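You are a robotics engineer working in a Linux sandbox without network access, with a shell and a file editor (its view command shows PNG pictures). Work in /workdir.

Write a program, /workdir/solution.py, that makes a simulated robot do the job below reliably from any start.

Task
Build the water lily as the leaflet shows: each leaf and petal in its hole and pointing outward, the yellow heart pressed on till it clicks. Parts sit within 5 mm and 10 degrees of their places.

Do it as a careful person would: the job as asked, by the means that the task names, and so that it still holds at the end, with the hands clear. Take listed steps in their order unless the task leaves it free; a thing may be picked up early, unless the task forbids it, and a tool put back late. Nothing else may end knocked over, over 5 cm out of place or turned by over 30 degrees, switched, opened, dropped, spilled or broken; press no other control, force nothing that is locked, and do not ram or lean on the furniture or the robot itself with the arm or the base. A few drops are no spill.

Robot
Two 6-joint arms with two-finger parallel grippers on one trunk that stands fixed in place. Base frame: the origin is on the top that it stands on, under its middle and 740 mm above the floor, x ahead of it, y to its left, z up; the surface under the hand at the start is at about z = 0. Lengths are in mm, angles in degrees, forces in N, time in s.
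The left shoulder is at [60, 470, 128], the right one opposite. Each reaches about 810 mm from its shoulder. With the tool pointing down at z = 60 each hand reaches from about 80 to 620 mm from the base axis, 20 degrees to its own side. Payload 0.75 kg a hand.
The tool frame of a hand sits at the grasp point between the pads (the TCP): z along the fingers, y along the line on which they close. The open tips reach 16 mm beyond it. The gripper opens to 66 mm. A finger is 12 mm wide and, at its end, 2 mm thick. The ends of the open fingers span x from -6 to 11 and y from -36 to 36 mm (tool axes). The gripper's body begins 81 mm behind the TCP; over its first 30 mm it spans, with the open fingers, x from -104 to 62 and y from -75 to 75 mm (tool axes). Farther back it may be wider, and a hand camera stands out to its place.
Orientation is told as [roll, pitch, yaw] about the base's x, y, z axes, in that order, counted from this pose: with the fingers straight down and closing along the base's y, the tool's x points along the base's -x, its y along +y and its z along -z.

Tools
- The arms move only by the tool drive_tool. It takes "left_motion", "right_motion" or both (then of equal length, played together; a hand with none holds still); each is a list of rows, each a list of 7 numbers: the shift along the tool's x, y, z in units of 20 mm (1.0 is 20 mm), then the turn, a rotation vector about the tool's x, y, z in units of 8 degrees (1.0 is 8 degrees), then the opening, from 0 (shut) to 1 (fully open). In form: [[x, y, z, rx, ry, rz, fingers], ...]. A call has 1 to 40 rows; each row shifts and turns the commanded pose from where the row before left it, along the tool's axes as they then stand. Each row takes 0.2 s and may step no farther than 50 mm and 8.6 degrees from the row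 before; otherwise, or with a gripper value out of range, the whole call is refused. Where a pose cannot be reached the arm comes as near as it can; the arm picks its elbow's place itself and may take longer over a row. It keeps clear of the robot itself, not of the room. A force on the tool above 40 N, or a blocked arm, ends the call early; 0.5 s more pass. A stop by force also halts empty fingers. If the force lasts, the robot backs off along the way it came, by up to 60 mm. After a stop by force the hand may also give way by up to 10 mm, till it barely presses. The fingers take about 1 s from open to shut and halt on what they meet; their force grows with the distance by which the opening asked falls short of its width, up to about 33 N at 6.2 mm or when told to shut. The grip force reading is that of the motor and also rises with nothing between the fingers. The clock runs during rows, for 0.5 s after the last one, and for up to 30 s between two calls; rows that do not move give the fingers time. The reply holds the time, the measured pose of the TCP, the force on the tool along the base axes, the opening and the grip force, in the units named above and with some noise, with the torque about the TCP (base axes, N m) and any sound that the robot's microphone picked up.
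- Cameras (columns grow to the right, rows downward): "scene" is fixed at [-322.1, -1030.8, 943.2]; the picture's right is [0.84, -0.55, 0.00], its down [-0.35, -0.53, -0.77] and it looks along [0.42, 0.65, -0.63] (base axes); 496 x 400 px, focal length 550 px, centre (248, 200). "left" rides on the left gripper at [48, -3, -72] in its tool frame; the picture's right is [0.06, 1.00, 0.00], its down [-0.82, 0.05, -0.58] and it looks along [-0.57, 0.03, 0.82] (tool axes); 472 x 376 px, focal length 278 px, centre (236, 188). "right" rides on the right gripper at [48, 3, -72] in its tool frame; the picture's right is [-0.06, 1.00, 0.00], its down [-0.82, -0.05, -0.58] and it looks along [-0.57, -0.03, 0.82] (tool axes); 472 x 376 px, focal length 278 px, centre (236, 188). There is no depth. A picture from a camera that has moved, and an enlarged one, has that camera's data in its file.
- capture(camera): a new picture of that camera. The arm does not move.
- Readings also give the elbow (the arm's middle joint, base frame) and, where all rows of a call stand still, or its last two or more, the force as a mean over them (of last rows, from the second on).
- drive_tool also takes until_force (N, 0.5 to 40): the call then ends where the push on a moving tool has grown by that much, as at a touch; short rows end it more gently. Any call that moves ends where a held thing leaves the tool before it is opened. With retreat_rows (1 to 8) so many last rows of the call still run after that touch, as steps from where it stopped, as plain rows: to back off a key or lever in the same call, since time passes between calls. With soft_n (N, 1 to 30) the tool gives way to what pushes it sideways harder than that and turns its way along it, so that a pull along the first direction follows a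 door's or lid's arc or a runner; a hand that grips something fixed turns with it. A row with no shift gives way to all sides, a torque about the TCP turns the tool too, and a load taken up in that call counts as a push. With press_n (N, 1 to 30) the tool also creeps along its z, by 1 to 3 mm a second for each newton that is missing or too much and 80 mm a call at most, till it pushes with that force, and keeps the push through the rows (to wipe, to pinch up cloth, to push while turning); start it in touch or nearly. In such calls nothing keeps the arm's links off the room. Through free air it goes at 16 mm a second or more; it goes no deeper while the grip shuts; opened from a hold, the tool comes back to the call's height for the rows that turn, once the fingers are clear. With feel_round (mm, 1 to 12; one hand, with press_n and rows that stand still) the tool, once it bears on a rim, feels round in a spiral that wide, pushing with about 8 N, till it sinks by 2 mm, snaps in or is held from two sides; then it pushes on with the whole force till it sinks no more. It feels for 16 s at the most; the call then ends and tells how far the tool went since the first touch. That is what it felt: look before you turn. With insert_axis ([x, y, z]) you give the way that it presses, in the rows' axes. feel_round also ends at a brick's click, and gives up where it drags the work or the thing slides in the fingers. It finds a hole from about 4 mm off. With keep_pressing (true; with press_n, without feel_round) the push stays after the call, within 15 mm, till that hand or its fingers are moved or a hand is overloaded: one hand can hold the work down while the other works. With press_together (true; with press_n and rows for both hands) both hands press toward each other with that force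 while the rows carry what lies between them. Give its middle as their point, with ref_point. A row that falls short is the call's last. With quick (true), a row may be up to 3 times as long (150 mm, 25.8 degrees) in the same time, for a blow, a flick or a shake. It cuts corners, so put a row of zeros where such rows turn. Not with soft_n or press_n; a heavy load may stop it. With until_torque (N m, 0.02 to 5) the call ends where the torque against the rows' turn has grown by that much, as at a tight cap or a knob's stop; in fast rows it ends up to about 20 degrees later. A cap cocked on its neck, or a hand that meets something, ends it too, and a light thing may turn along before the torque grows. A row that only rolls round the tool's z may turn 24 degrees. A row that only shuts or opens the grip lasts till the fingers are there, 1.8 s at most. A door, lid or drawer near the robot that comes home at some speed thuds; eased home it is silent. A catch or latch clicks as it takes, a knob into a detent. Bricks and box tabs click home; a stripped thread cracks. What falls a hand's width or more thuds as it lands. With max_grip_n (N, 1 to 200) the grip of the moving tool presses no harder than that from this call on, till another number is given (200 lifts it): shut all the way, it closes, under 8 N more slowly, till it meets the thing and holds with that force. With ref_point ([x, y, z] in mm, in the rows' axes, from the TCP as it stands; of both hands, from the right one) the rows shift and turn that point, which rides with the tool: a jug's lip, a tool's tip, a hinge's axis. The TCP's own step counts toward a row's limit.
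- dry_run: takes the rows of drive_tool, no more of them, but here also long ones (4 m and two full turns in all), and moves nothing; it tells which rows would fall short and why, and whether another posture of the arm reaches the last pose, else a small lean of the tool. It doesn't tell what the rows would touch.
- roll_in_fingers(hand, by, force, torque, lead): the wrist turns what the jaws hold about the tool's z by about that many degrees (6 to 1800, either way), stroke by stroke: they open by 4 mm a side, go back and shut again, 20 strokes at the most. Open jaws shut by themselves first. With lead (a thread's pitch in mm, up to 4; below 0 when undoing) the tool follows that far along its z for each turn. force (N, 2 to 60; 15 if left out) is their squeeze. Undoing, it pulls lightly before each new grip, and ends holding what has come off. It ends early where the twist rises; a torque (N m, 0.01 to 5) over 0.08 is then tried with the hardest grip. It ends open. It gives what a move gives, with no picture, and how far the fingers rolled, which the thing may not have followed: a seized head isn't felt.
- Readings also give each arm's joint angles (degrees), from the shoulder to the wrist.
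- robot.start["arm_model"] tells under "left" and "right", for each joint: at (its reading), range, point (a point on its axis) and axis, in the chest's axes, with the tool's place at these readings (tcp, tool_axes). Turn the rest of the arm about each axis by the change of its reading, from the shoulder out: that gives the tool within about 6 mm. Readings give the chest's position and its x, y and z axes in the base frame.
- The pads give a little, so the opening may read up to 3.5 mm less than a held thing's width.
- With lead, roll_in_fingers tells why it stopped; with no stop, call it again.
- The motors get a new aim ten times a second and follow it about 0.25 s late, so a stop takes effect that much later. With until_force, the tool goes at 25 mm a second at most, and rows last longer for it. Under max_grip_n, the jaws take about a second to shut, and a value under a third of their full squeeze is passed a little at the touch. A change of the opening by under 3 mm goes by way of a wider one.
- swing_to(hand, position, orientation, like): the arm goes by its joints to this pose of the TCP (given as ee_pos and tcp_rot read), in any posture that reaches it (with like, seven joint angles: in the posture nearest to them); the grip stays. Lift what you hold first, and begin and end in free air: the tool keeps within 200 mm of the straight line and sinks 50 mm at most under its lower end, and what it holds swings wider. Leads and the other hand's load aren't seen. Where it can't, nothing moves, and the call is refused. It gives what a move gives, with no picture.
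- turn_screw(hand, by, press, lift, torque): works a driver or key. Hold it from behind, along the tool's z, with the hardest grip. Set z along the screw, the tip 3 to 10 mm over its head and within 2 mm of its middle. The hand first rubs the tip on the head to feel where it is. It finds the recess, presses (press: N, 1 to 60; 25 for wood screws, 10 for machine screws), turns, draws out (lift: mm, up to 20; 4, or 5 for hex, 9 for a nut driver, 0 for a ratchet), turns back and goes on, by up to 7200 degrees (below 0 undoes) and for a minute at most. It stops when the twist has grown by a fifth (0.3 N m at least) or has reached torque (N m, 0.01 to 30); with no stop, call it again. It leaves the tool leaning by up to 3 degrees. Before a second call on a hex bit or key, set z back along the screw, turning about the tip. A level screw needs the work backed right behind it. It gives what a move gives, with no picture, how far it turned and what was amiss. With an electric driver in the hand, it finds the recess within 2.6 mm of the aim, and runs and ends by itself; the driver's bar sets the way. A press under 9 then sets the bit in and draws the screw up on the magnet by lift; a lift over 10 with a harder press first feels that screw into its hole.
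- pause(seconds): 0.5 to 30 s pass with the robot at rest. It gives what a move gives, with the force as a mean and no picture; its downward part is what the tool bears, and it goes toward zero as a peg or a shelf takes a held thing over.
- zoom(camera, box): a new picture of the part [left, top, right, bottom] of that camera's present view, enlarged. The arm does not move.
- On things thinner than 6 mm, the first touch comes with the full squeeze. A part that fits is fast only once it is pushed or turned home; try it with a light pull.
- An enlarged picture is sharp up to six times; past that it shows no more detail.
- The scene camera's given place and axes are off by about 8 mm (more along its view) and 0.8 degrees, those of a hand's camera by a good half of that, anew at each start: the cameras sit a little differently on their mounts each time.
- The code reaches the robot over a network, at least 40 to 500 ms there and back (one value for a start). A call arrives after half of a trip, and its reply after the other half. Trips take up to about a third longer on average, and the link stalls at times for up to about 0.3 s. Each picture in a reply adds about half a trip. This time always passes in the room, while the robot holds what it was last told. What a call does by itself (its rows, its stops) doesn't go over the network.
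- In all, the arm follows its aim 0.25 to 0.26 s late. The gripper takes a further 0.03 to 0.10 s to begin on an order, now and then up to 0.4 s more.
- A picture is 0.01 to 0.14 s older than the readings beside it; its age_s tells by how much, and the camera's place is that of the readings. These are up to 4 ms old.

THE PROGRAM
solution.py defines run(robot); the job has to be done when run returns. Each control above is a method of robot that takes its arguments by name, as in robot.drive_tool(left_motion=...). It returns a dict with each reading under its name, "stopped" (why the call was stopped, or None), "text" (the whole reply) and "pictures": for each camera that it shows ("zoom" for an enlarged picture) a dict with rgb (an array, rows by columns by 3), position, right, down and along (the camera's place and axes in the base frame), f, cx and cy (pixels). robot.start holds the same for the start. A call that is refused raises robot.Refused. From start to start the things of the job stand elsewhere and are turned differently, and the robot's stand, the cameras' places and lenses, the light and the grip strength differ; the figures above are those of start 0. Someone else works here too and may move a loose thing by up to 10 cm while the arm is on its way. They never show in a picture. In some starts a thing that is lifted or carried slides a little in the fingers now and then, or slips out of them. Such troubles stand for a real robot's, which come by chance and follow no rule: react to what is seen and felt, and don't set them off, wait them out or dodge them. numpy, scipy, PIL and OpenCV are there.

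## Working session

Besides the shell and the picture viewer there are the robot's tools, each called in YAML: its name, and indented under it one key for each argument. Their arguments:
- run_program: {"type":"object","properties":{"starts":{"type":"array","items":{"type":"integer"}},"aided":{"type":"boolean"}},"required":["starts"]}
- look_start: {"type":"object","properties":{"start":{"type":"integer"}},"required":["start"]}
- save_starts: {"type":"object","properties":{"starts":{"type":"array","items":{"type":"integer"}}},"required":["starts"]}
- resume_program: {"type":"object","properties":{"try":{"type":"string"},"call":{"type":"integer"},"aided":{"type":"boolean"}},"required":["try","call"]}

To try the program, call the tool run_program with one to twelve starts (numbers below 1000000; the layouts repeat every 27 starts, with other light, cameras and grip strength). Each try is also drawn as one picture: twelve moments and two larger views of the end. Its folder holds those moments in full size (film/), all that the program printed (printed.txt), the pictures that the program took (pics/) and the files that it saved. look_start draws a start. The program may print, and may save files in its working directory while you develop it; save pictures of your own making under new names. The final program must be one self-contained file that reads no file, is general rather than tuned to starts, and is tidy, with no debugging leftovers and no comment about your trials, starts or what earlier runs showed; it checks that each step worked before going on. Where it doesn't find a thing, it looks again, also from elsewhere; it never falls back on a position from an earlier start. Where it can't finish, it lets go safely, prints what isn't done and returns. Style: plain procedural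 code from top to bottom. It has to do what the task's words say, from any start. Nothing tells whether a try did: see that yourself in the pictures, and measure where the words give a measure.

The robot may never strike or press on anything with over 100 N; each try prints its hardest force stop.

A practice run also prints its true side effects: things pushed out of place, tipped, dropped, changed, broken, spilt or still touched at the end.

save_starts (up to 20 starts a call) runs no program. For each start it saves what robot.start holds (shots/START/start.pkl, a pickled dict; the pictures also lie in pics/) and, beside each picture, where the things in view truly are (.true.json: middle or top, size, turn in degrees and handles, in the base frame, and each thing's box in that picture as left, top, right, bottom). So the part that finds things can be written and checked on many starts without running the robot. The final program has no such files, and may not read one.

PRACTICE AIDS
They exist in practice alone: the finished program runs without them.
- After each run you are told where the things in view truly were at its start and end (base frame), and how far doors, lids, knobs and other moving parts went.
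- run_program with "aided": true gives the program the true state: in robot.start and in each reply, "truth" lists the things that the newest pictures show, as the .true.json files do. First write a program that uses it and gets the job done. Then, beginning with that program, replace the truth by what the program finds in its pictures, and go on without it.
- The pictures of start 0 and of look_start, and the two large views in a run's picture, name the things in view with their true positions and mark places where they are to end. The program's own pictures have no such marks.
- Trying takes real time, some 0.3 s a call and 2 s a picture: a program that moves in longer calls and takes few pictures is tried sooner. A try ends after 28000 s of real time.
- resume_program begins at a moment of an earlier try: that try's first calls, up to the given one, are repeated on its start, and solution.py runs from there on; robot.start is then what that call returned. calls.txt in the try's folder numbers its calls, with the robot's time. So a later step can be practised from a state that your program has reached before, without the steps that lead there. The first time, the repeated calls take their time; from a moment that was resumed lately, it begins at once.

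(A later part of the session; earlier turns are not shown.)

```bash
cd /workdir; sed -n 1,520p solution.py
```

```text
"""Builds the water lily: three leaves, five large petals, five small petals, then the heart.

Things are found by fitting their edges to the pictures. Lengths are in mm, angles in degrees,
and poses are 4 x 4 matrices in the base frame unless a name says otherwise.
"""
from contextlib import suppress
from functools import lru_cache
from types import SimpleNamespace as Record

import cv2
import numpy as np
from scipy.optimize import least_squares
from scipy.spatial.transform import Rotation

# ---------------------------------------------------------------- geometry

UP = np.array([0.0, 0.0, 1.0])


def turn(axes, degrees):
    """One rotation, or a stack of them, from Euler angles."""
    shape = np.shape(degrees) if len(axes) == 1 else np.shape(degrees)[:-1]
    rotations = Rotation.from_euler(axes, np.reshape(degrees, (-1, len(axes))), degrees=True)
    return rotations.as_matrix().reshape(*shape, 3, 3)


def pose(rotation=np.eye(3), place=(0, 0, 0)):
    """One pose, or a stack of them."""
    out = np.zeros(np.broadcast_shapes(np.shape(rotation)[:-2], np.shape(place)[:-1]) + (4, 4))
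    out[..., :3, :3], out[..., :3, 3], out[..., 3, 3] = rotation, place, 1
    return out


def shift(x, y, z):
    return pose(place=(x, y, z))


def inverse(frame):
    return np.linalg.inv(frame)


def moved(frame, points):
    """Points of a frame, or of a stack of frames, in the parent's axes."""
    points = np.asarray(points, float)
    if points.ndim == 1:
        return frame[..., :3, :3] @ points + frame[..., :3, 3]
    return points @ np.swapaxes(frame[..., :3, :3], -1, -2) + frame[..., None, :3, 3]


def from_step(step):
    return pose(cv2.Rodrigues(np.radians(step[3:]))[0], step[:3])


def to_step(frame):
    """Shift and rotation vector of a pose."""
    spin = Rotation.from_matrix(frame[..., :3, :3]).as_rotvec(degrees=True)
    return np.concatenate([frame[..., :3, 3], spin], -1)


def length(vectors):
    return np.linalg.norm(vectors, axis=-1)


def unit(vectors):
    return vectors / (length(vectors)[..., None] + 1e-12)


def angle(a, b):
    return np.degrees(np.arccos(np.clip((unit(a) * unit(b)).sum(-1), -1, 1)))


def aligning(a, b):
    """The smallest rotation that takes direction a to direction b."""
    return Rotation.align_vectors([b], [a])[0].as_matrix()


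def heading(vector):
    return np.degrees(np.arctan2(vector[..., 1], vector[..., 0]))


def flat_pose(x, y, yaw):
    return pose(turn("z", yaw), (x, y, 0))


def ring(radius, z, count):
    around = np.arange(count) * 2 * np.pi / count
    return np.c_[radius * np.cos(around), radius * np.sin(around), np.full(count, float(z))]


def grid(*axes):
    return np.stack(np.meshgrid(*axes, indexing="ij"), -1).reshape(-1, len(axes)).astype(float)


def amended(record, **changes):
    return Record(**{**vars(record), **changes})


# ---------------------------------------------------------------- the shapes of the kit
# A leaf's or petal's frame lies where its peg meets its block: z up the block, y along the blade.
# The heart's frame lies in the middle of its foot, the pad's and a board's on the table.

BLOCK_LOW, BLOCK_HIGH, BEVEL = np.array([-6.52, -5.93, 0]), np.array([6.52, 5.93, 14.85]), 1.4
PEG_HALF, PEG_LENGTH, PEG_TAPER, HOLE_HALF = 4.47, 13.0, 1.25, 4.68
# Height of the blade's plane over the frame's origin, its slope, and half of its outline.
BLADES = {
    "leaf": (2.11, 6.0, [
        (1.9, 58.9), (3.9, 56.7), (5.6, 54.2), (7.4, 51.8), (9.2, 49.4), (10.9, 46.9), (12.4, 44.3),
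        (13.7, 41.5), (14.9, 38.8), (15.9, 36.0), (16.7, 33.0), (17.1, 30.1), (16.9, 27.1), (16.2, 24.1),
        (14.8, 21.4), (13.0, 19.0), (11.1, 16.7), (9.2, 14.4), (7.3, 12.1), (5.6, 9.7)]),
    "large petal": (5.78, 24.2, [
        (2.0, 60.0), (5.0, 59.0), (8.0, 57.7), (10.7, 56.1), (13.3, 54.3), (15.8, 52.3), (18.1, 50.2),
        (20.1, 47.7), (21.8, 44.8), (22.8, 41.8), (23.2, 38.6), (23.1, 35.5), (22.4, 32.5), (21.3, 29.7),
        (20.0, 27.0), (18.3, 24.5), (16.6, 22.0), (14.8, 19.6), (12.7, 17.5), (10.5, 15.3), (8.4, 13.2),
        (6.3, 10.9)]),
    "small petal": (3.49, 47.8, [
        (2.1, 51.1), (5.0, 49.9), (7.8, 48.3), (10.4, 46.5), (12.8, 44.5), (15.0, 42.2), (16.7, 39.4),
        (17.9, 36.4), (18.2, 33.2), (18.0, 30.0), (17.1, 27.1), (15.7, 24.3), (14.3, 21.6), (12.5, 19.1),
        (10.5, 16.9), (8.5, 14.7), (6.4, 12.5)]),
}
HEART_STEM = [(7.95, 0.0), (8.55, 0.6), (8.55, 16.5)]
HEART_HEAD = [(8.55, 16.5), (13.6, 21.2), (13.6, 30.9), (8.5, 36.0)]
PAD_RADIUS, PAD_TOP, TIER_RADIUS, TIER_TOP, PIN_RADIUS, PIN_TOP = 79.0, 20.0, 38.0, 33.0, 3.9, 45.0
LILY_RADIUS = 125.0
# The leaflet's steps in order: kind, then radius, height and directions of its places on the pad.
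STEPS = [("leaf", 66.0, PAD_TOP, (0, 144, 216)),
         ("large petal", 50.0, PAD_TOP, (36, 108, 180, 252, 324)),
         ("small petal", 26.5, TIER_TOP, (0, 72, 144, 216, 288)),
         ("heart", 0.0, TIER_TOP, (0,))]
SEATS = [(kind, pose(turn("z", direction - 90)) @ shift(0, radius, z))
         for kind, radius, z, directions in STEPS for direction in directions]
# A leaf or petal droops a little in its hole.
SEATED = [frame if kind == "heart" else frame @ pose(turn("x", -1.5), (0, 0.2, 0.3)) for kind, frame in SEATS]
BOARD_HALF, BOARD_TOP, SOCKET_HALF, SOCKET_TOP = np.array([120.0, 110.0]), 8.0, 12.8, 23.0
SOCKETS = {"petal board": [(-80, -90), (0, -90), (80, -90), (-40, 25), (40, 25)],
           "leaf board": [(x, y) for x in (-90, -30, 30, 90) for y in (-85.2, 20)]}

# The leaflet's frame lies in the middle of its lower edge, with x toward its back.
LEAFLET_HALF = np.array([150.0, 210.0])
LEAFLET_FACE = pose(turn("y", -62)) @ shift(LEAFLET_HALF[0], 0, 0)


def line_edges(lines, count):
    """Edge points, tangents and weights along straight lines given by their ends."""
    lines = np.array(lines, float)
    spans = lines[:, 1] - lines[:, 0]
    points = lines[:, None, 0] + spans[:, None] * ((np.arange(count) + 0.7) / (count + 0.4))[:, None]
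    return points.reshape(-1, 3), np.repeat(unit(spans), count, 0), np.ones(len(lines) * count)


def ring_edges(radius, z, count):
    points = ring(radius, z, count)
    return points, np.c_[-points[:, 1], points[:, 0], np.zeros(count)] / radius, np.ones(count)


def rectangle(frame, half_x, half_y):
    corners = moved(frame, np.array([[1, 1, 0], [-1, 1, 0], [-1, -1, 0], [1, -1, 0]]) * [half_x, half_y, 0])
    return list(zip(corners, np.roll(corners, 1, 0)))


def joined(*edge_sets):
    return tuple(np.concatenate(column) for column in zip(*edge_sets))


def only(edges, keep, weight=1.0):
    return edges[0][keep], edges[1][keep], edges[2][keep] * weight


def behind_box(points, eye, low, high):
    """Whether a box lies between each point and the eye."""
    way = eye - points + 1e-9
    a, b = (low - points) / way, (high - points) / way
    return np.maximum(np.minimum(a, b).max(1), 0) < np.maximum(a, b).min(1)


def behind_drum(points, eye, radius, top):
    """Whether an upright drum round the origin lies between each point and the eye."""
    way = (eye - points)[:, :2]
    last = np.maximum(top - points[:, 2], 0) / np.maximum(eye[2] - points[:, 2], 1)
    nearest = np.clip(-(points[:, :2] * way).sum(1) / (way * way + 1e-9).sum(1), 0, last)
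    return (last > 0) & (length(points[:, :2] + nearest[:, None] * way) < radius)


@lru_cache
def cube_edges():
    """Points on a unit cube's edges, with the edge's direction and its two faces' normals."""
    axes = np.eye(3)
    rows = [(t * axes[i] + a * axes[i - 1] + b * axes[i - 2], axes[i], a * axes[i - 1], b * axes[i - 2])
            for i in range(3) for a in (-1, 1) for b in (-1, 1) for t in (-0.75, -0.25, 0.25, 0.75)]
    return [np.array(column) for column in zip(*rows)]


def box_edges(low, high, bevel, eye):
    """A bevelled box's edges as the eye sees them; those of its outline count most."""
    points, tangents, face_a, face_b = cube_edges()
    points = (low + high) / 2 + points * ((high - low) / 2 - bevel)
    sight = unit(eye - points)
    a, b = (sight * face_a).sum(1), (sight * face_b).sum(1)
    outline = (a > 0) != (b > 0)
    out = np.where(outline[:, None], abs(b)[:, None] * face_a + abs(a)[:, None] * face_b, face_a + face_b)
    edges = points + bevel * unit(out), tangents, np.where(outline, 1.0, 0.5)
    return only(edges, outline | (np.minimum(a, b) > 0.15))


@lru_cache
def blade(kind):
    """The blade's frame and its outline, flat in that frame and in the part's frame."""
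    height, slope, half = BLADES[kind]
    frame = pose(turn("x", slope), (0, 0, height))
    flat = np.vstack([np.array(half)[::-1] * [-1, 1], half])
    outline = moved(frame, np.c_[flat, np.zeros(len(flat))])
    return Record(frame=frame, half=np.array(half)[::-1], outline=outline, tangents=unit(np.gradient(outline, axis=0)))


def behind_blade(kind, points, eye):
    """Whether the blade lies between each point and the eye."""
    sheet = blade(kind)
    points, eye = ((place - sheet.frame[:3, 3]) @ sheet.frame[:3, :3] for place in (points, eye))
    share = points[:, 2] / (points[:, 2] - eye[2] + 1e-9)
    cross = points + share[:, None] * (eye - points)
    return (share > 0) & (abs(cross[:, 0]) < np.interp(cross[:, 1], *sheet.half.T[::-1], left=0, right=0))


def behind_block(points, eye):
    return behind_box(points, eye, BLOCK_LOW - 0.3, BLOCK_HIGH + 0.3)


def petal_edges(kind, eye):
    """The edges of a leaf or petal that can be seen from the eye."""
    sheet = blade(kind)
    peg_low, peg_high = np.array([-PEG_HALF, -PEG_HALF, PEG_TAPER - PEG_LENGTH]), np.array([PEG_HALF, PEG_HALF, 0])
    peg = box_edges(peg_low, peg_high, 0.1, eye)
    stub = joined(box_edges(BLOCK_LOW, BLOCK_HIGH, BEVEL, eye), only(peg, ~behind_block(peg[0], eye), 0.8))
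    normal, sight = sheet.frame[:3, 2], unit(eye - sheet.outline)
    facing = np.sign((sight * np.cross(normal, sheet.tangents)).sum(1) * (sight @ normal))
    rim = (sheet.outline - np.outer(facing, normal) * (0 if kind == "leaf" else 0.4), sheet.tangents,
           np.minimum(1, 0.4 + 2 * abs(sight @ normal)))
    free = ~behind_block(rim[0], eye) & ~behind_box(rim[0], eye, peg_low, peg_high)
    return joined(only(stub, ~behind_blade(kind, stub[0], eye)), only(rim, free))


@lru_cache
def heart_bodies():
    return [np.vstack([ring(radius, z, 40) for radius, z in profile]) for profile in (HEART_STEM, HEART_HEAD)]


def heart_edges(eye):
    """The heart's outline as the eye sees it, and the near side of its head's upper rim."""
    sight = unit(eye - [0, 0, 20])
    across = unit(np.cross(sight, [0.01, 0.013, 1]))
    axes = np.array([across, np.cross(sight, across)]).T

    def flat(points):
        return np.float32(100 * (points - eye) @ axes / ((eye - points) @ sight)[:, None])

    loops = [body[cv2.convexHull(flat(body), returnPoints=False)[:, 0]] for body in heart_bodies()]
    rim = ring_edges(*HEART_HEAD[2], 36)
    found = [only(rim, (rim[0][:, :2] @ sight[:2] > 3) & (sight[2] > 0), 0.4)]
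    for loop, other in zip(loops, loops[::-1]):
        loop = np.vstack([loop, loop[:1]])
        arc = np.r_[0, np.cumsum(length(np.diff(loop @ axes, axis=0)))]
        at = np.arange(0.5, arc[-1] - 0.5, 1.7)
        before, after = (np.stack([np.interp(at + d, arc, axis) for axis in loop.T], 1) for d in (-0.4, 0.4))
        free = [cv2.pointPolygonTest(flat(other), point.tolist(), True) < -0.3 for point in flat(after)]
        found.append(only(((before + after) / 2, unit(after - before), np.ones(len(at))), np.array(free)))
    return joined(*found)


def part_edges(kind):
    return heart_edges if kind == "heart" else lambda eye: petal_edges(kind, eye)


def seated_edges(kind):
    """A part's edges without its peg."""
    def edges(eye):
        found = part_edges(kind)(eye)
        return only(found, found[0][:, 2] > 0)
    return edges


def pad_edges(filled):
    """The edges of the pad, of its open holes and of the parts that sit on it."""
    holes = [line for seat, (kind, frame) in enumerate(SEATS) if kind != "heart" and seat not in filled
             for line in rectangle(frame, HOLE_HALF, HOLE_HALF)]
    fixed = [line_edges(holes, 4)] if holes else []
    seated = [(SEATS[seat][0], SEATED[seat]) for seat in filled]

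    def edges(eye):
        found = list(fixed)
        for radius, z, side, weight in ((PAD_RADIUS, 0.3, 1, 0.4), (PAD_RADIUS - 0.1, PAD_TOP - 1.4, -1, 0.6),
                                        (TIER_RADIUS, PAD_TOP, 1, 0.2), (TIER_RADIUS - 0.1, TIER_TOP - 1.4, 0, 0.3)):
            rim = ring_edges(radius, z, 90)
            facing = (unit(eye - rim[0])[:, :2] * rim[0][:, :2]).sum(1) / radius
            found.append(only(rim, (side * facing >= 0) & (facing > -0.7), weight))
        for kind, frame in seated:
            points, tangents, weights = seated_edges(kind)(moved(inverse(frame), eye))
            found.append((moved(frame, points), tangents @ frame[:3, :3].T, 0.15 * weights))
        found = joined(*found)
        covered = behind_drum(found[0], eye, TIER_RADIUS - 0.5, TIER_TOP - 0.5)
        covered |= behind_drum(found[0], eye, PIN_RADIUS + 0.5, PIN_TOP)
        for kind, frame in seated:
            if kind != "heart":
                local = moved(inverse(frame), found[0] + 3 * unit(eye - found[0])), moved(inverse(frame), eye)
                covered |= behind_blade(kind, *local) | behind_block(*local)
        return only(found, ~covered)
    return edges


def board_edges(name):
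    """A board's outline and the tops of its sockets."""
    tops = line_edges([line for x, y in SOCKETS[name] for half in (SOCKET_HALF, 5.15)
                       for line in rectangle(shift(x, y, SOCKET_TOP), half, half)], 3)
    rim = line_edges(rectangle(shift(0, 0, BOARD_TOP), *BOARD_HALF), 16)
    outward = np.sign(rim[0]) * (abs(rim[0]) > np.r_[BOARD_HALF - 0.1, 99])

    def edges(eye):
        facing = ((eye - rim[0]) * outward).sum(1) > 0
        return joined(tops, (rim[0] - np.outer(facing, BOARD_TOP * UP), rim[1], np.where(facing, 0.5, 1)))
    return edges


# ---------------------------------------------------------------- fitting edges to pictures

OPPONENTS = np.float32([[1.5, -1.5, 0], [0.5, 0.5, -1], [0.25, 0.25, 0.25]])


def make_view(picture, camera):
    """A picture, its camera's pose, and how strongly its colour changes in each direction."""
    rgb = cv2.GaussianBlur(picture["rgb"].astype(np.float32), (0, 0), 0.8)
    channels = cv2.transform(rgb, OPPONENTS)
    gain = 20 / (cv2.GaussianBlur(rgb.mean(2), (0, 0), 5)[..., None] + 40)
    dx, dy = cv2.Sobel(channels, -1, 1, 0) * gain, cv2.Sobel(channels, -1, 0, 1) * gain
    change = np.dstack([(dx * dx).sum(2), (dx * dy).sum(2), (dy * dy).sum(2)])
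    centre = np.array([picture["cx"], picture["cy"]]) - 0.5
    return Record(rgb=rgb, change=change, f=picture["f"], centre=centre, camera=camera,
                  hidden=np.zeros(rgb.shape[:2], np.uint8), colours={})


def pixels(view, points):
    local = moved(inverse(view.camera), points)
    return local[..., :2] / np.maximum(local[..., 2:], 1) * view.f + view.centre


def on_plane(view, pixel, z):
    """Where the rays through pixels meet a level plane."""
    flat = (np.asarray(pixel) - view.centre) / view.f
    ray = np.concatenate([flat, np.ones_like(flat[..., :1])], -1) @ view.camera[:3, :3].T
    return view.camera[:3, 3] + ray * (z - view.camera[2, 3]) / np.minimum(ray[..., 2:], -1e-3)


def in_sight(view, pixel):
    height, width = view.hidden.shape
    col, row = np.rint(pixel[..., 0]).astype(int), np.rint(pixel[..., 1]).astype(int)
    inside = (col > 2) & (col < width - 3) & (row > 2) & (row < height - 3)
    return inside & (view.hidden[row * inside, col * inside] == 0)


def hide(view, points, margin):
    """Marks what a convex body covers in the view, and a margin in mm round it."""
    local = moved(inverse(view.camera), points)
    ahead = local[:, 2] > 4
    if ahead.sum() > 2:
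        hull = cv2.convexHull(pixels(view, points[ahead]).round().astype(np.int32))
        cv2.fillConvexPoly(view.hidden, hull, 1)
        cv2.polylines(view.hidden, [hull], True, 1, 1 + int(2 * margin * view.f / local[:, 2].max()))


def without(view, bodies, margin=1.5):
    """A copy of the view in which these convex bodies are hidden."""
    view = amended(view, hidden=view.hidden.copy())
    for body in bodies:
        hide(view, body, margin)
    return view


def strength_across(change, nx, ny):
    across = change[..., 0] * nx * nx + 2 * change[..., 1] * nx * ny + change[..., 2] * ny * ny
    along = change[..., 0] + change[..., 2] - across
    return np.sqrt(np.maximum(across - 2 * along, 0))


def match_edges(view, frame, edges, reach):
    """For each model edge point in sight, the offset to the best picture edge within reach (mm)."""
    relative = inverse(view.camera) @ frame
    points, tangents, weights = edges(-relative[:3, 3] @ relative[:3, :3])
    local = moved(relative, points)
    pixel = local[:, :2] / np.maximum(local[:, 2:], 1) * view.f + view.centre
    keep = in_sight(view, pixel) & (local[:, 2] > 20)
    if keep.sum() < 3:
        return None
    points, local, pixel, weights = points[keep], local[keep], pixel[keep], weights[keep]
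    along = tangents[keep] @ relative[:3, :3].T
    flat = local[:, :2] / local[:, 2:]
    along = along[:, :2] - flat * along[:, 2:]
    weights = weights * np.minimum(1.5 * length(along), 1)
    normal = unit(along[:, ::-1] * [1, -1])
    scale = view.f / np.median(local[:, 2])
    span = max(reach * scale, 2.0)
    steps = np.linspace(-span, span, 2 * int(np.clip(span, 4, 30)) + 1)
    probe = (pixel[:, None] + steps[:, None] * normal[:, None]).astype(np.float32)
    change = cv2.remap(view.change, probe, None, cv2.INTER_LINEAR)
    strength = strength_across(change, normal[:, :1], normal[:, 1:])
    before, middle, after = strength[:, :-2], strength[:, 1:-1], strength[:, 2:]
    peaks = (middle >= before) & (middle > after) & (cv2.remap(view.hidden, probe, None, 0)[:, 1:-1] == 0)
    best = np.arange(len(pixel)), (peaks * middle / (middle + 8) * (1 - 0.5 * (steps[1:-1] / span) ** 2)).argmax(1)
    bend = np.minimum(before[best] + after[best] - 2 * middle[best], -1e-6)
    offset = steps[best[1] + 1] + (steps[1] - steps[0]) * np.clip((before[best] - after[best]) / bend / 2, -0.5, 0.5)
    sure = peaks[best] * middle[best] ** 2 / (middle[best] ** 2 + 6)
    push = np.c_[normal, -(normal * flat).sum(1)] * (view.f / scale / local[:, 2:]) @ relative[:3, :3]
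    return Record(offset=offset / scale, slope=np.c_[push, np.radians(np.cross(points, push))],
                  weight=weights, sure=sure, span=span / scale, pixel=1 / scale)


def fit_edges(views, frame, edges, reaches, prior=None, slack=(30, 30, 30, 30, 30, 30)):
    """Moves a pose till its edges lie on the pictures' edges, held to a prior pose by the slack.

    Gives the pose, the share of the edges in sight that were met, their amount, and how firmly
    the pictures fix each direction.
    """
    prior = frame if prior is None else prior
    hold = np.diag(1 / np.square(np.array(slack, float))) if np.ndim(slack) == 1 else slack
    met = amount = 0.0
    firmness = np.zeros((6, 6))
    for reach in reaches:
        firmness, pull = np.zeros((6, 6)), np.zeros(6)
        met = amount = 0.0
        for view in views:
            match = match_edges(view, frame, edges, reach)
            if match:
                trust = match.weight * match.sure / (1 + (match.offset / (0.3 * match.span)) ** 2)
                weighted = match.slope.T * trust / (0.5 * match.span) ** 2
                firmness += weighted @ match.slope
                pull += weighted @ match.offset
                near = np.exp(-0.5 * (match.offset / max(0.25, match.pixel)) ** 2)
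                met += (match.weight * match.sure * near).sum()
                amount += match.weight.sum()
        gap = inverse(frame) @ prior
        back = np.r_[gap[:3, 3], np.degrees(cv2.Rodrigues(gap[:3, :3])[0][:, 0])]
        frame = frame @ from_step(np.linalg.solve(firmness + hold, pull + hold @ back))
    return Record(pose=frame, share=met / max(amount, 1e-6), amount=amount, firmness=firmness)


def slide_over(view, points, tangents, weights, cell, reach):
    """Slides many guesses (edge points in the base frame) over the view by up to reach (mm).

    Gives each guess's best score and its shift.
    """
    depth = max(np.median(moved(inverse(view.camera), points[:50])[..., 2]), 30)
    size = max(cell * view.f / depth, 1.0)
    radius = int(reach * view.f / depth / size) + 1
    layers = []
    for direction in np.arange(8) * np.pi / 8:
        strength = strength_across(view.change, float(np.cos(direction)), float(np.sin(direction))) ** 2
        layers.append(cv2.dilate(strength / (strength + 25), np.ones((int(size) | 1,) * 2)))
    planes = []
    for layer in layers:
        layer = np.where(view.hidden, np.float32(0.25), layer)
        small = cv2.resize(layer, None, fx=1 / size, fy=1 / size, interpolation=cv2.INTER_AREA)
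        small = np.maximum(small, 0.6 * cv2.dilate(small, np.ones((3, 3))))
        planes.append(np.pad(small * 100, 2 * radius + 1, constant_values=25).astype(np.uint8))
    windows = np.lib.stride_tricks.sliding_window_view(np.array(planes), (2 * radius + 1,) * 2, (1, 2))
    pixel = pixels(view, points)
    layer = np.rint(heading(pixels(view, points + tangents) - pixel) / 22.5 + 4).astype(int) % 8
    weights = weights / weights.sum(1, keepdims=True)
    index = np.rint((pixel + 0.5) / size - 0.5).astype(int) + radius + 1
    index = np.clip(index, 0, [windows.shape[2] - 1, windows.shape[1] - 1])
    scores, places = [], []
    for first in range(0, len(pixel), 40):
        some = slice(first, first + 40)
        cut = windows[layer[some], index[some, :, 1], index[some, :, 0]]
        total = (np.float32(weights[some, None]) @ cut.reshape(*cut.shape[:2], -1).astype(np.float32))[:, 0]
        scores.append(total.max(1) / 100)
        places.append(total.argmax(1))
    row, col = np.divmod(np.concatenate(places), 2 * radius + 1)
    return np.concatenate(scores), (np.c_[col, row] - radius) * size * depth / view.f @ view.camera[:3, :2].T


def slid_into_place(view, frame, edge_set, reach):
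    """The pose, shifted across the view by up to reach (mm) to where these edges fit best."""
    points, tangents, weights = (column[None] for column in edge_set)
    _, shifts = slide_over(view, moved(frame, points), tangents @ frame[:3, :3].T, weights, 1, reach)
    return shift(*shifts[0]) @ frame


def best_fit(fits):
    return max(fits, key=lambda fit: fit.share)


def refit(view, frame, edges, reach, slack):
    """Fits a thing that should be within reach (mm) of this pose."""
    slid = slid_into_place(view, frame, edges(moved(inverse(frame), view.camera[:3, 3])), reach)
    return best_fit(fit_edges([view], start, edges, reaches, frame, slack) for start in (frame, slid)
                    for reaches in ((4, 3, 3, 2, 2, 1, 1, 0.5, 0.5), (1.5, 1.5, 1, 1, 0.5, 0.5)))


# ---------------------------------------------------------------- the arms
# Six joint angles: waist, shoulder, elbow, forearm roll, wrist pitch, wrist roll, all counted as
# the right arm counts them.

UPPER_ARM, FOREARM, HAND = np.array([59.55, 0.0, 300.0]), 300.0, 199.8
JOINT_LOW, JOINT_HIGH = np.array([-165, -95, 26, -100, 8, -172]), np.array([165, 66, 172, 100, 123, 172])
JOINT_EASE = np.array([10, 10, 24, 40, 22, 10])
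DOWN = np.diag([-1.0, 1.0, -1.0])
FINGER_TIP, FULL_OPENING = np.array([4.1, 0.0, 16.1]), 66.0


def finger_edges(opening):
    """The outline of both fingers as their own camera sees it, in the tool frame."""
    lines = np.array([[(9.0, 1.57, 16.14), (16.2, 18.06, -20.4)], [(-0.84, -0.14, 16.14), (-20.0, 5.24, -36.0)],
                      [(9.0, -0.14, 16.14), (-0.84, -0.14, 16.14)]]) + [0, opening / 2, 0]
    return line_edges(np.vstack([lines, lines * [1, -1, 1]]), 12)


def hide_fingers(view, tool, opening):
    tip = [(9, -0.1, 16.2), (9, 1.6, 16.2), (-0.8, -0.1, 16.2), (19.2, 25.1, -36), (19.2, 5.2, -36),
           (-27, 6.8, -55), (-27, 30, -55)]
    root = [(25, 6, -42), (25, 45, -42), (19, 6, -34), (19, 45, -34), (-30, 7, -62), (-30, 45, -62),
            (25, 7, -66), (25, 45, -66)]
    for side in (-1, 1):
        for body in (tip, root):
            hide(view, moved(tool, (np.array(body) + [0, opening / 2, 0]) * [1, side, 1]), 0.5)
```

```bash
cd /workdir; sed -n 520,1010p solution.py
```

```text
            hide(view, moved(tool, (np.array(body) + [0, opening / 2, 0]) * [1, side, 1]), 0.5)


def links(shoulder, joints):
    """The frames at the six joints, and the tool's."""
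    joints = np.asarray(joints, float)
    frames, frame, offsets = [], pose(place=shoulder), {2: UPPER_ARM, 3: (FOREARM, 0, 0)}
    for i, axis in enumerate("zyyxyx"):
        frame = frame @ pose(turn(axis, joints[..., i] - 90 * (i == 2)), offsets.get(i, (0, 0, 0)))
        frames.append(frame)
    return frames + [frame @ pose(turn("y", 90), (HAND, 0, 0))]


def solve_joints(shoulder, tool):
    """Joint angles for a tool pose, or a stack of them; the elbow is straight where it is too far."""
    wrist = tool[..., :3, 3] - HAND * tool[..., :3, 2] - shoulder
    far, upper = length(wrist), length(UPPER_ARM)
    crook = 90 - heading(UPPER_ARM[[0, 2]])
    bend = np.degrees(np.arccos(np.clip((far ** 2 - upper ** 2 - FOREARM ** 2) / (2 * upper * FOREARM), -1, 1)))
    lift = np.degrees(np.arccos(np.clip((far ** 2 + upper ** 2 - FOREARM ** 2) / (2 * upper * far), -1, 1)))
    first = np.stack([heading(wrist), angle(wrist, UP) - lift - crook, bend + crook], -1)
    forearm = turn("ZY", np.stack([first[..., 0], first[..., 1] + first[..., 2] - 90], -1))
    rest = np.swapaxes(forearm, -1, -2) @ tool[..., :3, :3] @ turn("y", -90)
    last = [np.arctan2(rest[..., 1, 0], -rest[..., 2, 0]), np.arccos(np.clip(rest[..., 0, 0], -1, 1)),
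            np.arctan2(rest[..., 0, 1], rest[..., 0, 2])]
    return np.concatenate([first, np.degrees(np.stack(last, -1))], -1)


def arm_frames(arm, joints, errors=None):
    """Where the links truly are at these readings. The errors are those of the joints and the base."""
    errors = arm.errors if errors is None else errors
    base = shift(*arm.shoulder) @ from_step(errors[6:12])
    return [base @ frame for frame in links(np.zeros(3), joints + errors[:6])]


def tool_pose(arm, joints=None):
    return arm_frames(arm, arm.joints if joints is None else joints)[-1]


def camera_mount(arm, errors=None):
    return from_step((arm.errors if errors is None else errors)[12:]) @ arm.mount


def joints_for(arm, tool):
    """The readings at which the tool truly has this pose."""
    base = shift(*arm.shoulder) @ from_step(arm.errors[6:12])
    return solve_joints(np.zeros(3), inverse(base) @ tool) - arm.errors[:6]


def wrist_reach(joints):
    """How far the wrist is ahead of the waist's axis."""
    shoulder, elbow = np.radians(joints[..., 1]), np.radians(joints[..., 2])
    return UPPER_ARM[0] * np.cos(shoulder) + UPPER_ARM[2] * np.sin(shoulder) + FOREARM * np.sin(shoulder + elbow)


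def strain(arm, joints):
    """Zero for an easy posture, rising near mishaps and toward the joints' limits, endless beyond them."""
    room = np.minimum(joints - JOINT_LOW, JOINT_HIGH - joints)
    cost = np.square(np.maximum(1 - room / JOINT_EASE, 0)).sum(-1)
    cost += sum(6 * np.exp(-np.square(length(joints - mishap) / 20)) for mishap in arm.mishaps)
    return np.where((room.min(-1) > 0) & (wrist_reach(joints) > 60), cost, np.inf)


def levers(arm, joints, point):
    """How far a point that rides with the tool goes for a degree of each joint."""
    frames = arm_frames(arm, joints)
    return np.radians([np.cross(frame[:3, axis], moved(frames[-1], point) - frame[:3, 3])
                       for frame, axis in zip(frames, (2, 1, 1, 0, 1, 0))]).T


def sag_and_friction(joints):
    """How far the joints hang under their command, and how far they trail it when they move."""
    frames = links(np.zeros(3), joints * [0, 1, 1, 1, 1, 1])
    elbow, wrist, tool = (frames[i][..., 0, 3] / 1000 for i in (2, 3, 6))
    load = wrist + 0.5 * (tool - wrist)
    sag = np.stack([0 * load, 1.9 * load + 0.6 * elbow, 2.1 * (load - elbow),
                    -0.25 * np.cross(frames[3][..., :3, 0], frames[6][..., :3, 2])[..., 2],
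                    -0.45 * np.cross(frames[4][..., :3, 1], frames[6][..., :3, 2])[..., 2], 0 * load], -1)
    return sag, np.array([0.27, 0.1, 0.15, 0.1, 0.08, 0.28]) + abs(sag) * [0, 0.58, 0.55, 0.3, 0.3, 0]


# ---------------------------------------------------------------- keeping clear of things
# A solid is a box whose upright corners may be rounded. The hand is a set of balls.

def solid(frame, half_x, half_y, low, high, rounding=0.0):
    return Record(frame=frame @ shift(0, 0, (low + high) / 2), half=np.array([half_x, half_y, (high - low) / 2]),
                  rounding=rounding)


def drum(frame, radius, low, high):
    return solid(frame, radius, radius, low, high, radius)


BLANKET = solid(pose(), 2000, 2000, 0, 72)  # Nothing of the kit stands higher.


def part_solids(kind, frame):
    """A part's solids; that of the blade takes in some of the space under it."""
    if kind == "heart":
        return [drum(frame, max(profile)[0], profile[0][1], profile[-1][1]) for profile in (HEART_STEM, HEART_HEAD)]
    sheet = blade(kind)
    (width, tip), root, under = sheet.half.max(0), sheet.half[0, 1], -12 * (frame @ sheet.frame)[2, 2]
    return [solid(frame, *BLOCK_HIGH[:2], 0, BLOCK_HIGH[2]), solid(frame, PEG_HALF, PEG_HALF, -PEG_LENGTH, 0),
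            solid(frame @ sheet.frame @ shift(0, (root + tip) / 2, 0), width, (tip - root) / 2,
                  min(under, -1), max(under, 1), width)]


@lru_cache
def part_points(kind):
    """Points that span a part."""
    if kind == "heart":
        return np.vstack(heart_bodies())[::4]
    return np.vstack([grid(*zip(BLOCK_LOW, BLOCK_HIGH)),
                      grid((-PEG_HALF, PEG_HALF), (-PEG_HALF, PEG_HALF), (1 - PEG_LENGTH,)), blade(kind).outline])


def pad_solids(frame):
    tiers = (PAD_RADIUS, PAD_TOP), (TIER_RADIUS, TIER_TOP), (PIN_RADIUS, PIN_TOP)
    return [drum(frame, radius, 0, top) for radius, top in tiers]


def obstacles(job, but=None):
    """The robot's mast and feet, the walls by the table and what stands on it, but for one part."""
    solids = [drum(pose(), 46, 0, 85), drum(pose(turn("y", -25), (0, 0, 60)), 30, 0, 800),
              solid(shift(job.table.far + 200, 0, 0), 200, 1000, -500, 1000),
              solid(shift(0, job.table.left + 200, 0), 1000, 200, -500, 1000)]
    for arm in job.arms:
        foot = shift(*arm.shoulder[:2] + arm.errors[6:8], 0)
        solids += [drum(foot, 106, 0, 22), drum(foot, 68, 0, 160), solid(foot @ shift(-110, 0, 0), 100, 55, 0, 85)]
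    for name, frame in job.fixtures.items():
        if name == "pad":
            solids += pad_solids(frame)
            solids += [piece for seat in job.filled for piece in part_solids(SEATS[seat][0], frame @ SEATED[seat])]
        elif name == "leaflet":
            solids += [solid(frame @ LEAFLET_FACE, *LEAFLET_HALF + 6, -170, 6)]
        else:
            solids += [solid(frame, *BOARD_HALF, 0, BOARD_TOP)]
            solids += [solid(frame @ shift(x, y, 0), SOCKET_HALF, SOCKET_HALF, 0, SOCKET_TOP) for x, y in SOCKETS[name]]
    return solids + [piece for part in job.parts if part is not but for piece in part_solids(part.kind, part.pose)]


def keep_out(job, arm):
    """The wide berth that the robot gives its mast and its arms' feet, and the other arm's parking space."""
    solids = [drum(shift(8, 0, 0), 55, 0, 90), drum(pose(turn("y", -20), (8, 0, 60)), 42, 0, 800)]
    for other in job.arms:
        foot = shift(*other.shoulder[:2], 0)
        solids += [drum(foot, radius, 0, top) for radius, top in ((115, 60), (100, 100), (70, 160))]
        if other is not arm:
            solids.append(solid(foot, 260, 85, 220, 600))
    return solids


def airspace(job, arm):
    return [BLANKET] + obstacles(job, arm.held) + keep_out(job, arm)


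def gaps(solids, points, sizes=0.0, cap=20.0, floor=True):
    """Each ball's distance from the table or the nearest solid, up to the cap."""
    flat = points.reshape(-1, 3)
    limit = np.broadcast_to(sizes, points.shape[:-1]).ravel() + float(cap)
    nearest = np.minimum(flat[:, 2] if floor else np.inf, limit)
    low, high = np.ascontiguousarray(flat.T - limit), np.ascontiguousarray(flat.T + limit)
    bounds = low.min(1, initial=np.inf), high.max(1, initial=-np.inf)
    for piece in solids:
        middle, extent = piece.frame[:3, 3], abs(piece.frame[:3, :3]) @ piece.half
        if (bounds[0] < middle + extent).all() and (bounds[1] > middle - extent).all():
            near = np.flatnonzero(((low < (middle + extent)[:, None]) & (high > (middle - extent)[:, None])).all(0))
            x, y, z = (abs((flat[near] - middle) @ piece.frame[:3, :3]) - piece.half + piece.rounding).T
            side = np.where((x > 0) & (y > 0), np.hypot(x, y), np.maximum(x, y))
            nearest[near] = np.minimum(nearest[near], np.maximum(side, z) - piece.rounding)
    return nearest.reshape(points.shape[:-1]) - sizes


@lru_cache
def hand_balls(opening):
    """Balls that cover the hand, in the tool frame: middles and sizes."""
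    balls = [(0, 0, z, 42) for z in (-130, -165, -200)] + [(54, 0, -80, 14), (45, 0, -100, 18)]
    balls += [(x, y, -86, 8) for x in (-17, 26) for y in np.linspace(-71, 71, 7)]
    balls += [(x, y, z, 8) for x, z in ((-45, -95), (-70, -95), (-97, -96), (-107, -116)) for y in (-18, 18)]
    for z in (16.1, 13, 9, 4, *range(-2, -59, -7)):
        back, front, inner, outer = (np.interp(z, (-58, -36, 16.1), sizes) for sizes in
                                     ((-28, -20, -0.8), (25, 19.2, 9), (7, 5.2, 0), (42, 25, 1.6)))
        section = (back, inner), (front, inner), (back, outer), (front, outer), ((back + front) / 2, outer)
        balls += [(x, side * (opening / 2 + y), z, (16.1 - z) / 30) for side in (-1, 1) for x, y in section]
    return np.array(balls)[:, :3], np.array(balls)[:, 3]


def hand_gap(solids, tools, opening, cap=20.0, floor=True):
    middles, sizes = hand_balls(round(opening))
    return gaps(solids, moved(tools, middles), sizes, cap, floor).min(-1)


def forearm_gap(solids, arm, joints):
    return gaps(solids, moved(arm_frames(arm, joints)[3], grid(np.arange(-FOREARM, 1, 30), [0], [0])), 36).min(-1)


def berth(job, arm, joints):
    """How far the arm is from where the robot would halt it; the robot goes by its readings and by open fingers."""
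    body, tools = keep_out(job, arm), links(arm.shoulder, joints)[-1]
    return np.minimum(hand_gap(body, tools, FULL_OPENING, floor=False), forearm_gap(body, arm, joints))


def arm_gap(solids, arm, joints):
    """How far the forearm, the hand, open or as it is, and what it holds are from the nearest thing."""
    tools = tool_pose(arm, joints)
    found = [forearm_gap(solids, arm, joints)]
    found += [hand_gap(solids, tools, opening) for opening in (arm.opening, FULL_OPENING)]
    if arm.held:
        found.append(gaps(solids, moved(tools @ arm.grasp, part_points(arm.held.kind))).min(-1))
    return np.min(found, 0)


# ---------------------------------------------------------------- moving

PARKED = np.array([0.0, -50, 125, 0, 85, 0])
ROW_UNITS = np.array([20, 20, 20, 8, 8, 8])


class Setback(Exception):
    """A step that did not work."""


def read_arms(job, reply):
    for arm in job.arms:
        tool = pose(turn("xyz", reply[arm.name + "_tcp_rot"]) @ DOWN, reply[arm.name + "_ee_pos"])
        arm.joints, arm.opening = solve_joints(arm.shoulder, tool), reply[arm.name + "_opening"]


def anchor(job, arm):
    """Gives the arm an absolute command where it stands, since rows only add to the last command."""
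    joints = arm.joints - sag_and_friction(arm.joints)[0]
    tool = links(arm.shoulder, joints)[-1]
    angles = Rotation.from_matrix(tool[:3, :3] @ DOWN).as_euler("xyz", degrees=True)
    like = np.insert(joints * ([-1, 1, 1, -1, 1, -1] if arm.name == "left" else 1), 2, 0)
    if berth(job, arm, joints) > 0:
        with suppress(job.robot.Refused):
            read_arms(job, job.robot.swing_to(hand=arm.name, position=tool[:3, 3].tolist(),
                                              orientation=angles.tolist(), like=like.tolist()))
            arm.command, arm.trim = tool, np.zeros(6)


def play(job, arm, aims):
    """Commands these joint angles, one set a row; a row that would be too long is cut up."""
    aims = np.vstack([solve_joints(arm.shoulder, arm.command), aims])
    while True:
        tools = links(arm.shoulder, aims)[-1]
        steps = to_step(inverse(tools[:-1]) @ tools[1:])
        long = np.flatnonzero((length(steps[:, :3]) > 48) | (length(steps[:, 3:]) > 8.2))
        if not len(long):
            break
        aims = np.insert(aims, long + 1, (aims[long] + aims[long + 1]) / 2, 0)
    rows = np.c_[steps / ROW_UNITS, np.full(len(steps), np.clip(arm.grip / FULL_OPENING, 0, 1))]
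    for first in range(0, len(rows), 40):
        reply = job.robot.drive_tool(**{arm.name + "_motion": rows[first:first + 40].tolist()})
        read_arms(job, reply)
        job.clicked |= any(sound in str(reply.get("heard")) for sound in ("snap", "click"))
        arm.command = tools[:first + 41][-1]
        if reply["stopped"] or any("out of reach" in key for key in reply):
            arm.command = links(arm.shoulder, arm.joints - sag_and_friction(arm.joints)[0] / 2)[-1]
            raise Setback(f"the {arm.name} arm {reply['stopped'] or 'fell short'}")


def follow(job, arm, path):
    """Runs through joint angles, leading each joint by its sag and friction, and ends at ease."""
    path = np.vstack([path, path[-1:], path[-1:]])
    sag, friction = sag_and_friction(path)
    ways = np.clip(np.diff(path, axis=0, prepend=[arm.joints]) * len(path) / 0.1, -1, 1)
    ways[-2] = ways[-3]
    play(job, arm, path - sag + arm.trim + ways * friction)


def spaced(arm, path, stride):
    """A fine path cut into rows of up to this many mm, eased at both ends."""
    tools = tool_pose(arm, path)
    steps = to_step(inverse(tools[:-1]) @ tools[1:])
    arc = np.r_[0, np.cumsum(np.maximum(length(steps[:, :3]) / stride, length(steps[:, 3:]) / min(stride, 6)) + 1e-6)]
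    count = int(arc[-1] + 2.5)
    speeds = np.minimum(np.minimum(np.arange(count) / 2 + 0.5, np.arange(count)[::-1] / 3 + 0.33), 1)
    return np.stack([np.interp(np.cumsum(speeds) / speeds.sum() * arc[-1], arc, joint) for joint in path.T], 1)


def go_straight(job, arm, tool, stride):
    """Takes the tool to a pose on a straight line."""
    start = tool_pose(arm)
    line = start @ [from_step(step) for step in np.linspace(np.zeros(6), to_step(inverse(start) @ tool), 11)]
    follow(job, arm, spaced(arm, np.clip(joints_for(arm, line), JOINT_LOW - 2, JOINT_HIGH + 2), stride))


def reared(arm, joints):
    """The posture raised at the shoulder till the hand is over everything loose on the table."""
    postures = joints - np.outer(np.arange(0, 45, 0.5), [0, 1, 0, 0, 0, 0])
    return postures[np.argmax(arm_gap([BLANKET], arm, postures) > 12)]


def travel(job, arm, goal):
    """Takes the arm to a posture through free air, leaning back or forth on the way as far as it has to."""
    start, end, share = reared(arm, arm.joints), reared(arm, goal), np.linspace(0, 1, 41)[:, None]
    hump = np.minimum(5 * np.minimum(share, 1 - share), 1)
    leans = [(0, -rear, fold * rear, 0, 0, 0) for rear in (0, 2, 5, 10, -8, 20, -18, 35, 50) for fold in (0.3, 1)]
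    paths = np.clip([start + (end - start) * share + hump * lean for lean in leans], JOINT_LOW - 2, JOINT_HIGH + 2)
    gap = np.minimum(arm_gap(airspace(job, arm), arm, paths), 3 * (wrist_reach(paths) - 50))
    wanted = np.minimum(np.where(share < 0.5, gap[0, 0], gap[0, -1]) - 3, 10) * (1 - hump) + 10 * hump
    path = paths[np.argmin(np.maximum(wanted.T - gap, 0).sum(1))]
    legs = [(np.linspace(arm.joints, start), 20), (path, 36), (np.linspace(end, goal), 20)]
    rows = [spaced(arm, leg, stride) for leg, stride in legs if abs(leg[0] - leg[-1]).max() > 1]
    follow(job, arm, np.vstack(rows + [goal]))


def settle(job, arm, tool, point, within):
    """Nudges the arm till a point of the tool is where this pose puts it; the wrist does the last bit."""
    for patience in np.linspace(1, 1.8, 7):
        miss = moved(tool, point) - moved(tool_pose(arm), point)
        change = joints_for(arm, tool) - arm.joints
        if max(length(miss / within), length(to_step(inverse(tool) @ tool_pose(arm))[3:])) < patience:
            break
        lever = levers(arm, arm.joints, point) / np.array(within)[:, None]
        moving = (abs(change) > 0.4) | [False, abs(miss[2]) > 0.7 * within[2], False, True, True, False]
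        change[~moving] = 0
        change[moving] += np.linalg.solve(lever[:, moving].T @ lever[:, moving] + np.eye(moving.sum()),
                                          lever[:, moving].T @ (miss / within - lever @ change))
        goal = arm.joints + change
        follow(job, arm, goal[None])
        arm.trim += 0.35 * np.clip(goal - arm.joints, -0.6, 0.6)


def set_grip(job, arm, opening):
    arm.grip = opening
    play(job, arm, np.tile(solve_joints(arm.shoulder, arm.command), (3, 1)))


def parked(arm):
    return abs(arm.joints - PARKED).max() < 5


def park(job, arm):
    """Folds the arm up over its own base."""
    if not parked(arm):
        travel(job, arm, PARKED)


def take_turn(job, arm):
    for other in job.arms:
        if other is not arm:
            park(job, other)


# ---------------------------------------------------------------- looking with the hands

def colour_cast(picture):
    """How much redder and yellower than plain wood the table looks to this camera."""
    rgb = picture["rgb"].reshape(-1, 3) + 10.0
    wood = rgb[(rgb[:, 0] > 1.08 * rgb[:, 1]) & (rgb[:, 1] > 1.15 * rgb[:, 2]) & (rgb[:, 0] > 100) & (rgb[:, 0] < 245)]
    return np.median(np.log(wood[:, :2] / wood[:, 1:]), 0) - (0.2, 0.3) if len(wood) > 2000 else np.zeros(2)


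def start_arm(robot, name, shoulder):
    """An arm's record, with its camera's mount measured from the fingers in its first picture."""
    picture, opening = robot.start["pictures"][name], robot.start[name + "_opening"]
    tool = pose(turn("xyz", robot.start[name + "_tcp_rot"]) @ DOWN, robot.start[name + "_ee_pos"])
    axes = Rotation.from_matrix(np.transpose([picture["right"], picture["down"], picture["along"]])).as_matrix()
    told = inverse(pose(axes, picture["position"])) @ tool
    view, edges = make_view(picture, pose()), finger_edges(opening)
    guesses = [slid_into_place(view, shift(0, 0, depth) @ told, only(edges, edges[0][:, 2] > -5), 14)
               for depth in range(-12, 13, 4)]
    fits = [fit_edges([view], guess, lambda eye: edges, (3, 3, 2, 2, 1, 1, 0.5), told, (5, 5, 5, 0.4, 0.4, 0.4))
            for guess in guesses]
    return Record(name=name, shoulder=np.array(shoulder, float), mount=inverse(best_fit(fits).pose),
                  errors=np.zeros(18), joints=solve_joints(shoulder, tool), command=tool, trim=np.zeros(6),
                  opening=opening, grip=FULL_OPENING, held=None, grasp=None, taken_at=None, fumbled=False,
                  mishaps=[], cast=colour_cast(picture))


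def hand_view(arm, picture):
    tool = tool_pose(arm)
    view = make_view(picture, tool @ camera_mount(arm))
    view.arm, view.joints = arm, arm.joints
    hide_fingers(view, tool, arm.opening)
    return view


def without_loose(job, view, but=None):
    return without(view, [moved(part.pose, part_points(part.kind)) for part in job.parts if part is not but])


def snap(job, arm, target=None, radius=0.0):
    """A picture from the hand; with a target, enlarged to show so many mm round it."""
    if target is None:
        return hand_view(arm, job.robot.capture(camera=arm.name)["pictures"][arm.name])
    lens = job.robot.start["pictures"][arm.name]
    middle = np.array([lens["cx"], lens["cy"]])
    local = moved(inverse(tool_pose(arm) @ camera_mount(arm)), target)
    half = middle * np.clip(radius * lens["f"] / max(local[2], 1) / middle[1], 1 / 6, 1)
    at = np.clip(middle + local[:2] * lens["f"] / max(local[2], 1), half, 2 * middle - half)
    box = np.rint(np.r_[at - half, at + half]).astype(int).tolist()
    return hand_view(arm, job.robot.zoom(camera=arm.name, box=box)["pictures"]["zoom"])


def look_posture(job, arm, target, distance, side, apart, roll):
    """The cost and joints of the easiest posture that looks at a target from so many degrees off a side."""
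    spins = turn("ZYZ", grid(range(0, 360, 30), (1, 12, 24, 36, 48), range(0, 360, 30))) @ turn("x", 180)
    cameras = np.concatenate([pose(spins, target - spins[:, :, 2] * distance * far) for far in (1, 1.3)])
    joints = joints_for(arm, cameras @ inverse(camera_mount(arm)))
    near = arm.joints if roll is None else np.r_[arm.joints[:5], roll]
    cost = (strain(arm, joints) + ((angle(-cameras[:, :3, 2], side) - apart) / 14) ** 2 + length(joints - near) / 60
            + 5 * (length(cameras[:, :3, 3] - target) / distance - 1))
    for some in np.array_split(np.argsort(cost), 10):
        clear = some[arm_gap(airspace(job, arm), arm, joints[some]) > 15]
        if len(clear):
            return Record(arm=arm, cost=cost[clear[0]], joints=joints[clear[0]])
    return Record(cost=np.inf)


def cheapest(plans):
    return min(plans, key=lambda plan: plan.cost, default=Record(cost=np.inf))


def look_at(job, arms, target, distance, side=UP, apart=0, roll=None):
    """Points the camera of the best placed empty hand at a target. Gives that arm, or None."""
    plan = cheapest(look_posture(job, arm, target, distance, side, apart, roll) for arm in arms if not arm.held)
    if np.isinf(plan.cost):
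        return None
    take_turn(job, plan.arm)
    plan.arm.grip = FULL_OPENING
    travel(job, plan.arm, plan.joints)
    return plan.arm


# ---------------------------------------------------------------- calibrating the arms
# The pad and the boards lie flat on the table, so seeing them from several postures tells each
# arm's errors: six joint offsets, six of its base and six of its camera's mount.

ERROR_SPREAD = np.array([1, 1, 1, 3, 3, 3, 8, 8, 1.5, 0.4, 0.4, 0.4, 0.4, 0.2, 0.5, 0.4, 0.4, 0.4])
SIGHTING_NOISE = np.array([0.3, 0.3, 0.4, 0.15, 0.15, 0.1])
ANY_YAW = range(0, 360, 4)


def adjust(job):
    """Fits the arms' errors and the fixtures' places to all sightings. Gives the misfit that is left."""
    marks = list({id(sighting.mark): sighting.mark for sighting in job.sightings}.values())

    def misfits(values):
        for mark, place in zip(marks, values[36:].reshape(-1, 3)):
            mark.place, mark.pose = place, flat_pose(*place)
        rows = []
        for arm, errors in zip(job.arms, values[:36].reshape(2, 18)):
            arm.errors = errors
            rows.append(errors / ERROR_SPREAD)
            own = [sighting for sighting in job.sightings if sighting.arm is arm]
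            if own:
                seen = tool_pose(arm, np.array([s.joints for s in own])) @ camera_mount(arm) @ [s.seen for s in own]
                steps = to_step(inverse([s.mark.pose for s in own]) @ seen)
                rows += [s.weight @ step for s, step in zip(own, steps)]
        return np.concatenate(rows)

    start = np.concatenate([arm.errors for arm in job.arms] + [mark.place for mark in marks])
    return np.square(misfits(least_squares(misfits, start, method="lm", ftol=1e-4).x)).sum()


def note_sighting(job, name, view, fit):
    """Adds a sighting; where it disagrees with the earlier ones, the thing has been moved."""
    fresh = Record(place=np.r_[fit.pose[:2, 3], heading(fit.pose[:3, 0])])
    spread = np.diag(SIGHTING_NOISE ** 2) + inverse(fit.firmness + 1e-3 * np.eye(6))
    sighting = Record(arm=view.arm, joints=view.joints, seen=inverse(view.camera) @ fit.pose,
                      weight=inverse(np.linalg.cholesky(spread)), mark=job.marks.get(name, fresh))
    job.sightings.append(sighting)
    misfit = adjust(job)
    if misfit > job.misfit + 40:
        sighting.mark = fresh
        misfit = adjust(job)
    job.marks[name], job.misfit = sighting.mark, misfit
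    job.fixtures.update({name: mark.pose for name, mark in job.marks.items()})


def fixture_edges(job, name):
    return pad_edges(job.filled) if name == "pad" else board_edges(name)


def search_fixture(view, edges, guess, yaws, reach):
    """Searches a view for the pad or a board near a guessed pose."""
    ray = unit(guess[:3, 3] - view.camera[:3, 3])
    guesses, sets = [], []
    for frame in guess @ pose(turn("z", yaws)):
        points, tangents, weights = edges(moved(inverse(frame), view.camera[:3, 3]))
        some = np.linspace(0, len(points) - 1, 150).astype(int)
        for depth in np.linspace(-0.4, 0.4, 5) * reach:
            guesses.append(shift(*ray * depth) @ frame)
            sets.append((moved(guesses[-1], points[some]), tangents[some] @ frame[:3, :3].T, weights[some]))
    scores, shifts = slide_over(view, *map(np.array, zip(*sets)), 2.5, reach)
    starts = [shift(*shifts[i]) @ guesses[i] for i in np.argsort(-scores)[:8]]
    return best_fit(fit_edges([view], start, edges, (6, 6, 4, 4, 3, 2, 2, 1, 1, 0.5, 0.5), slack=(30, 30, 30, 4, 4, 4))
                    for start in starts)
```

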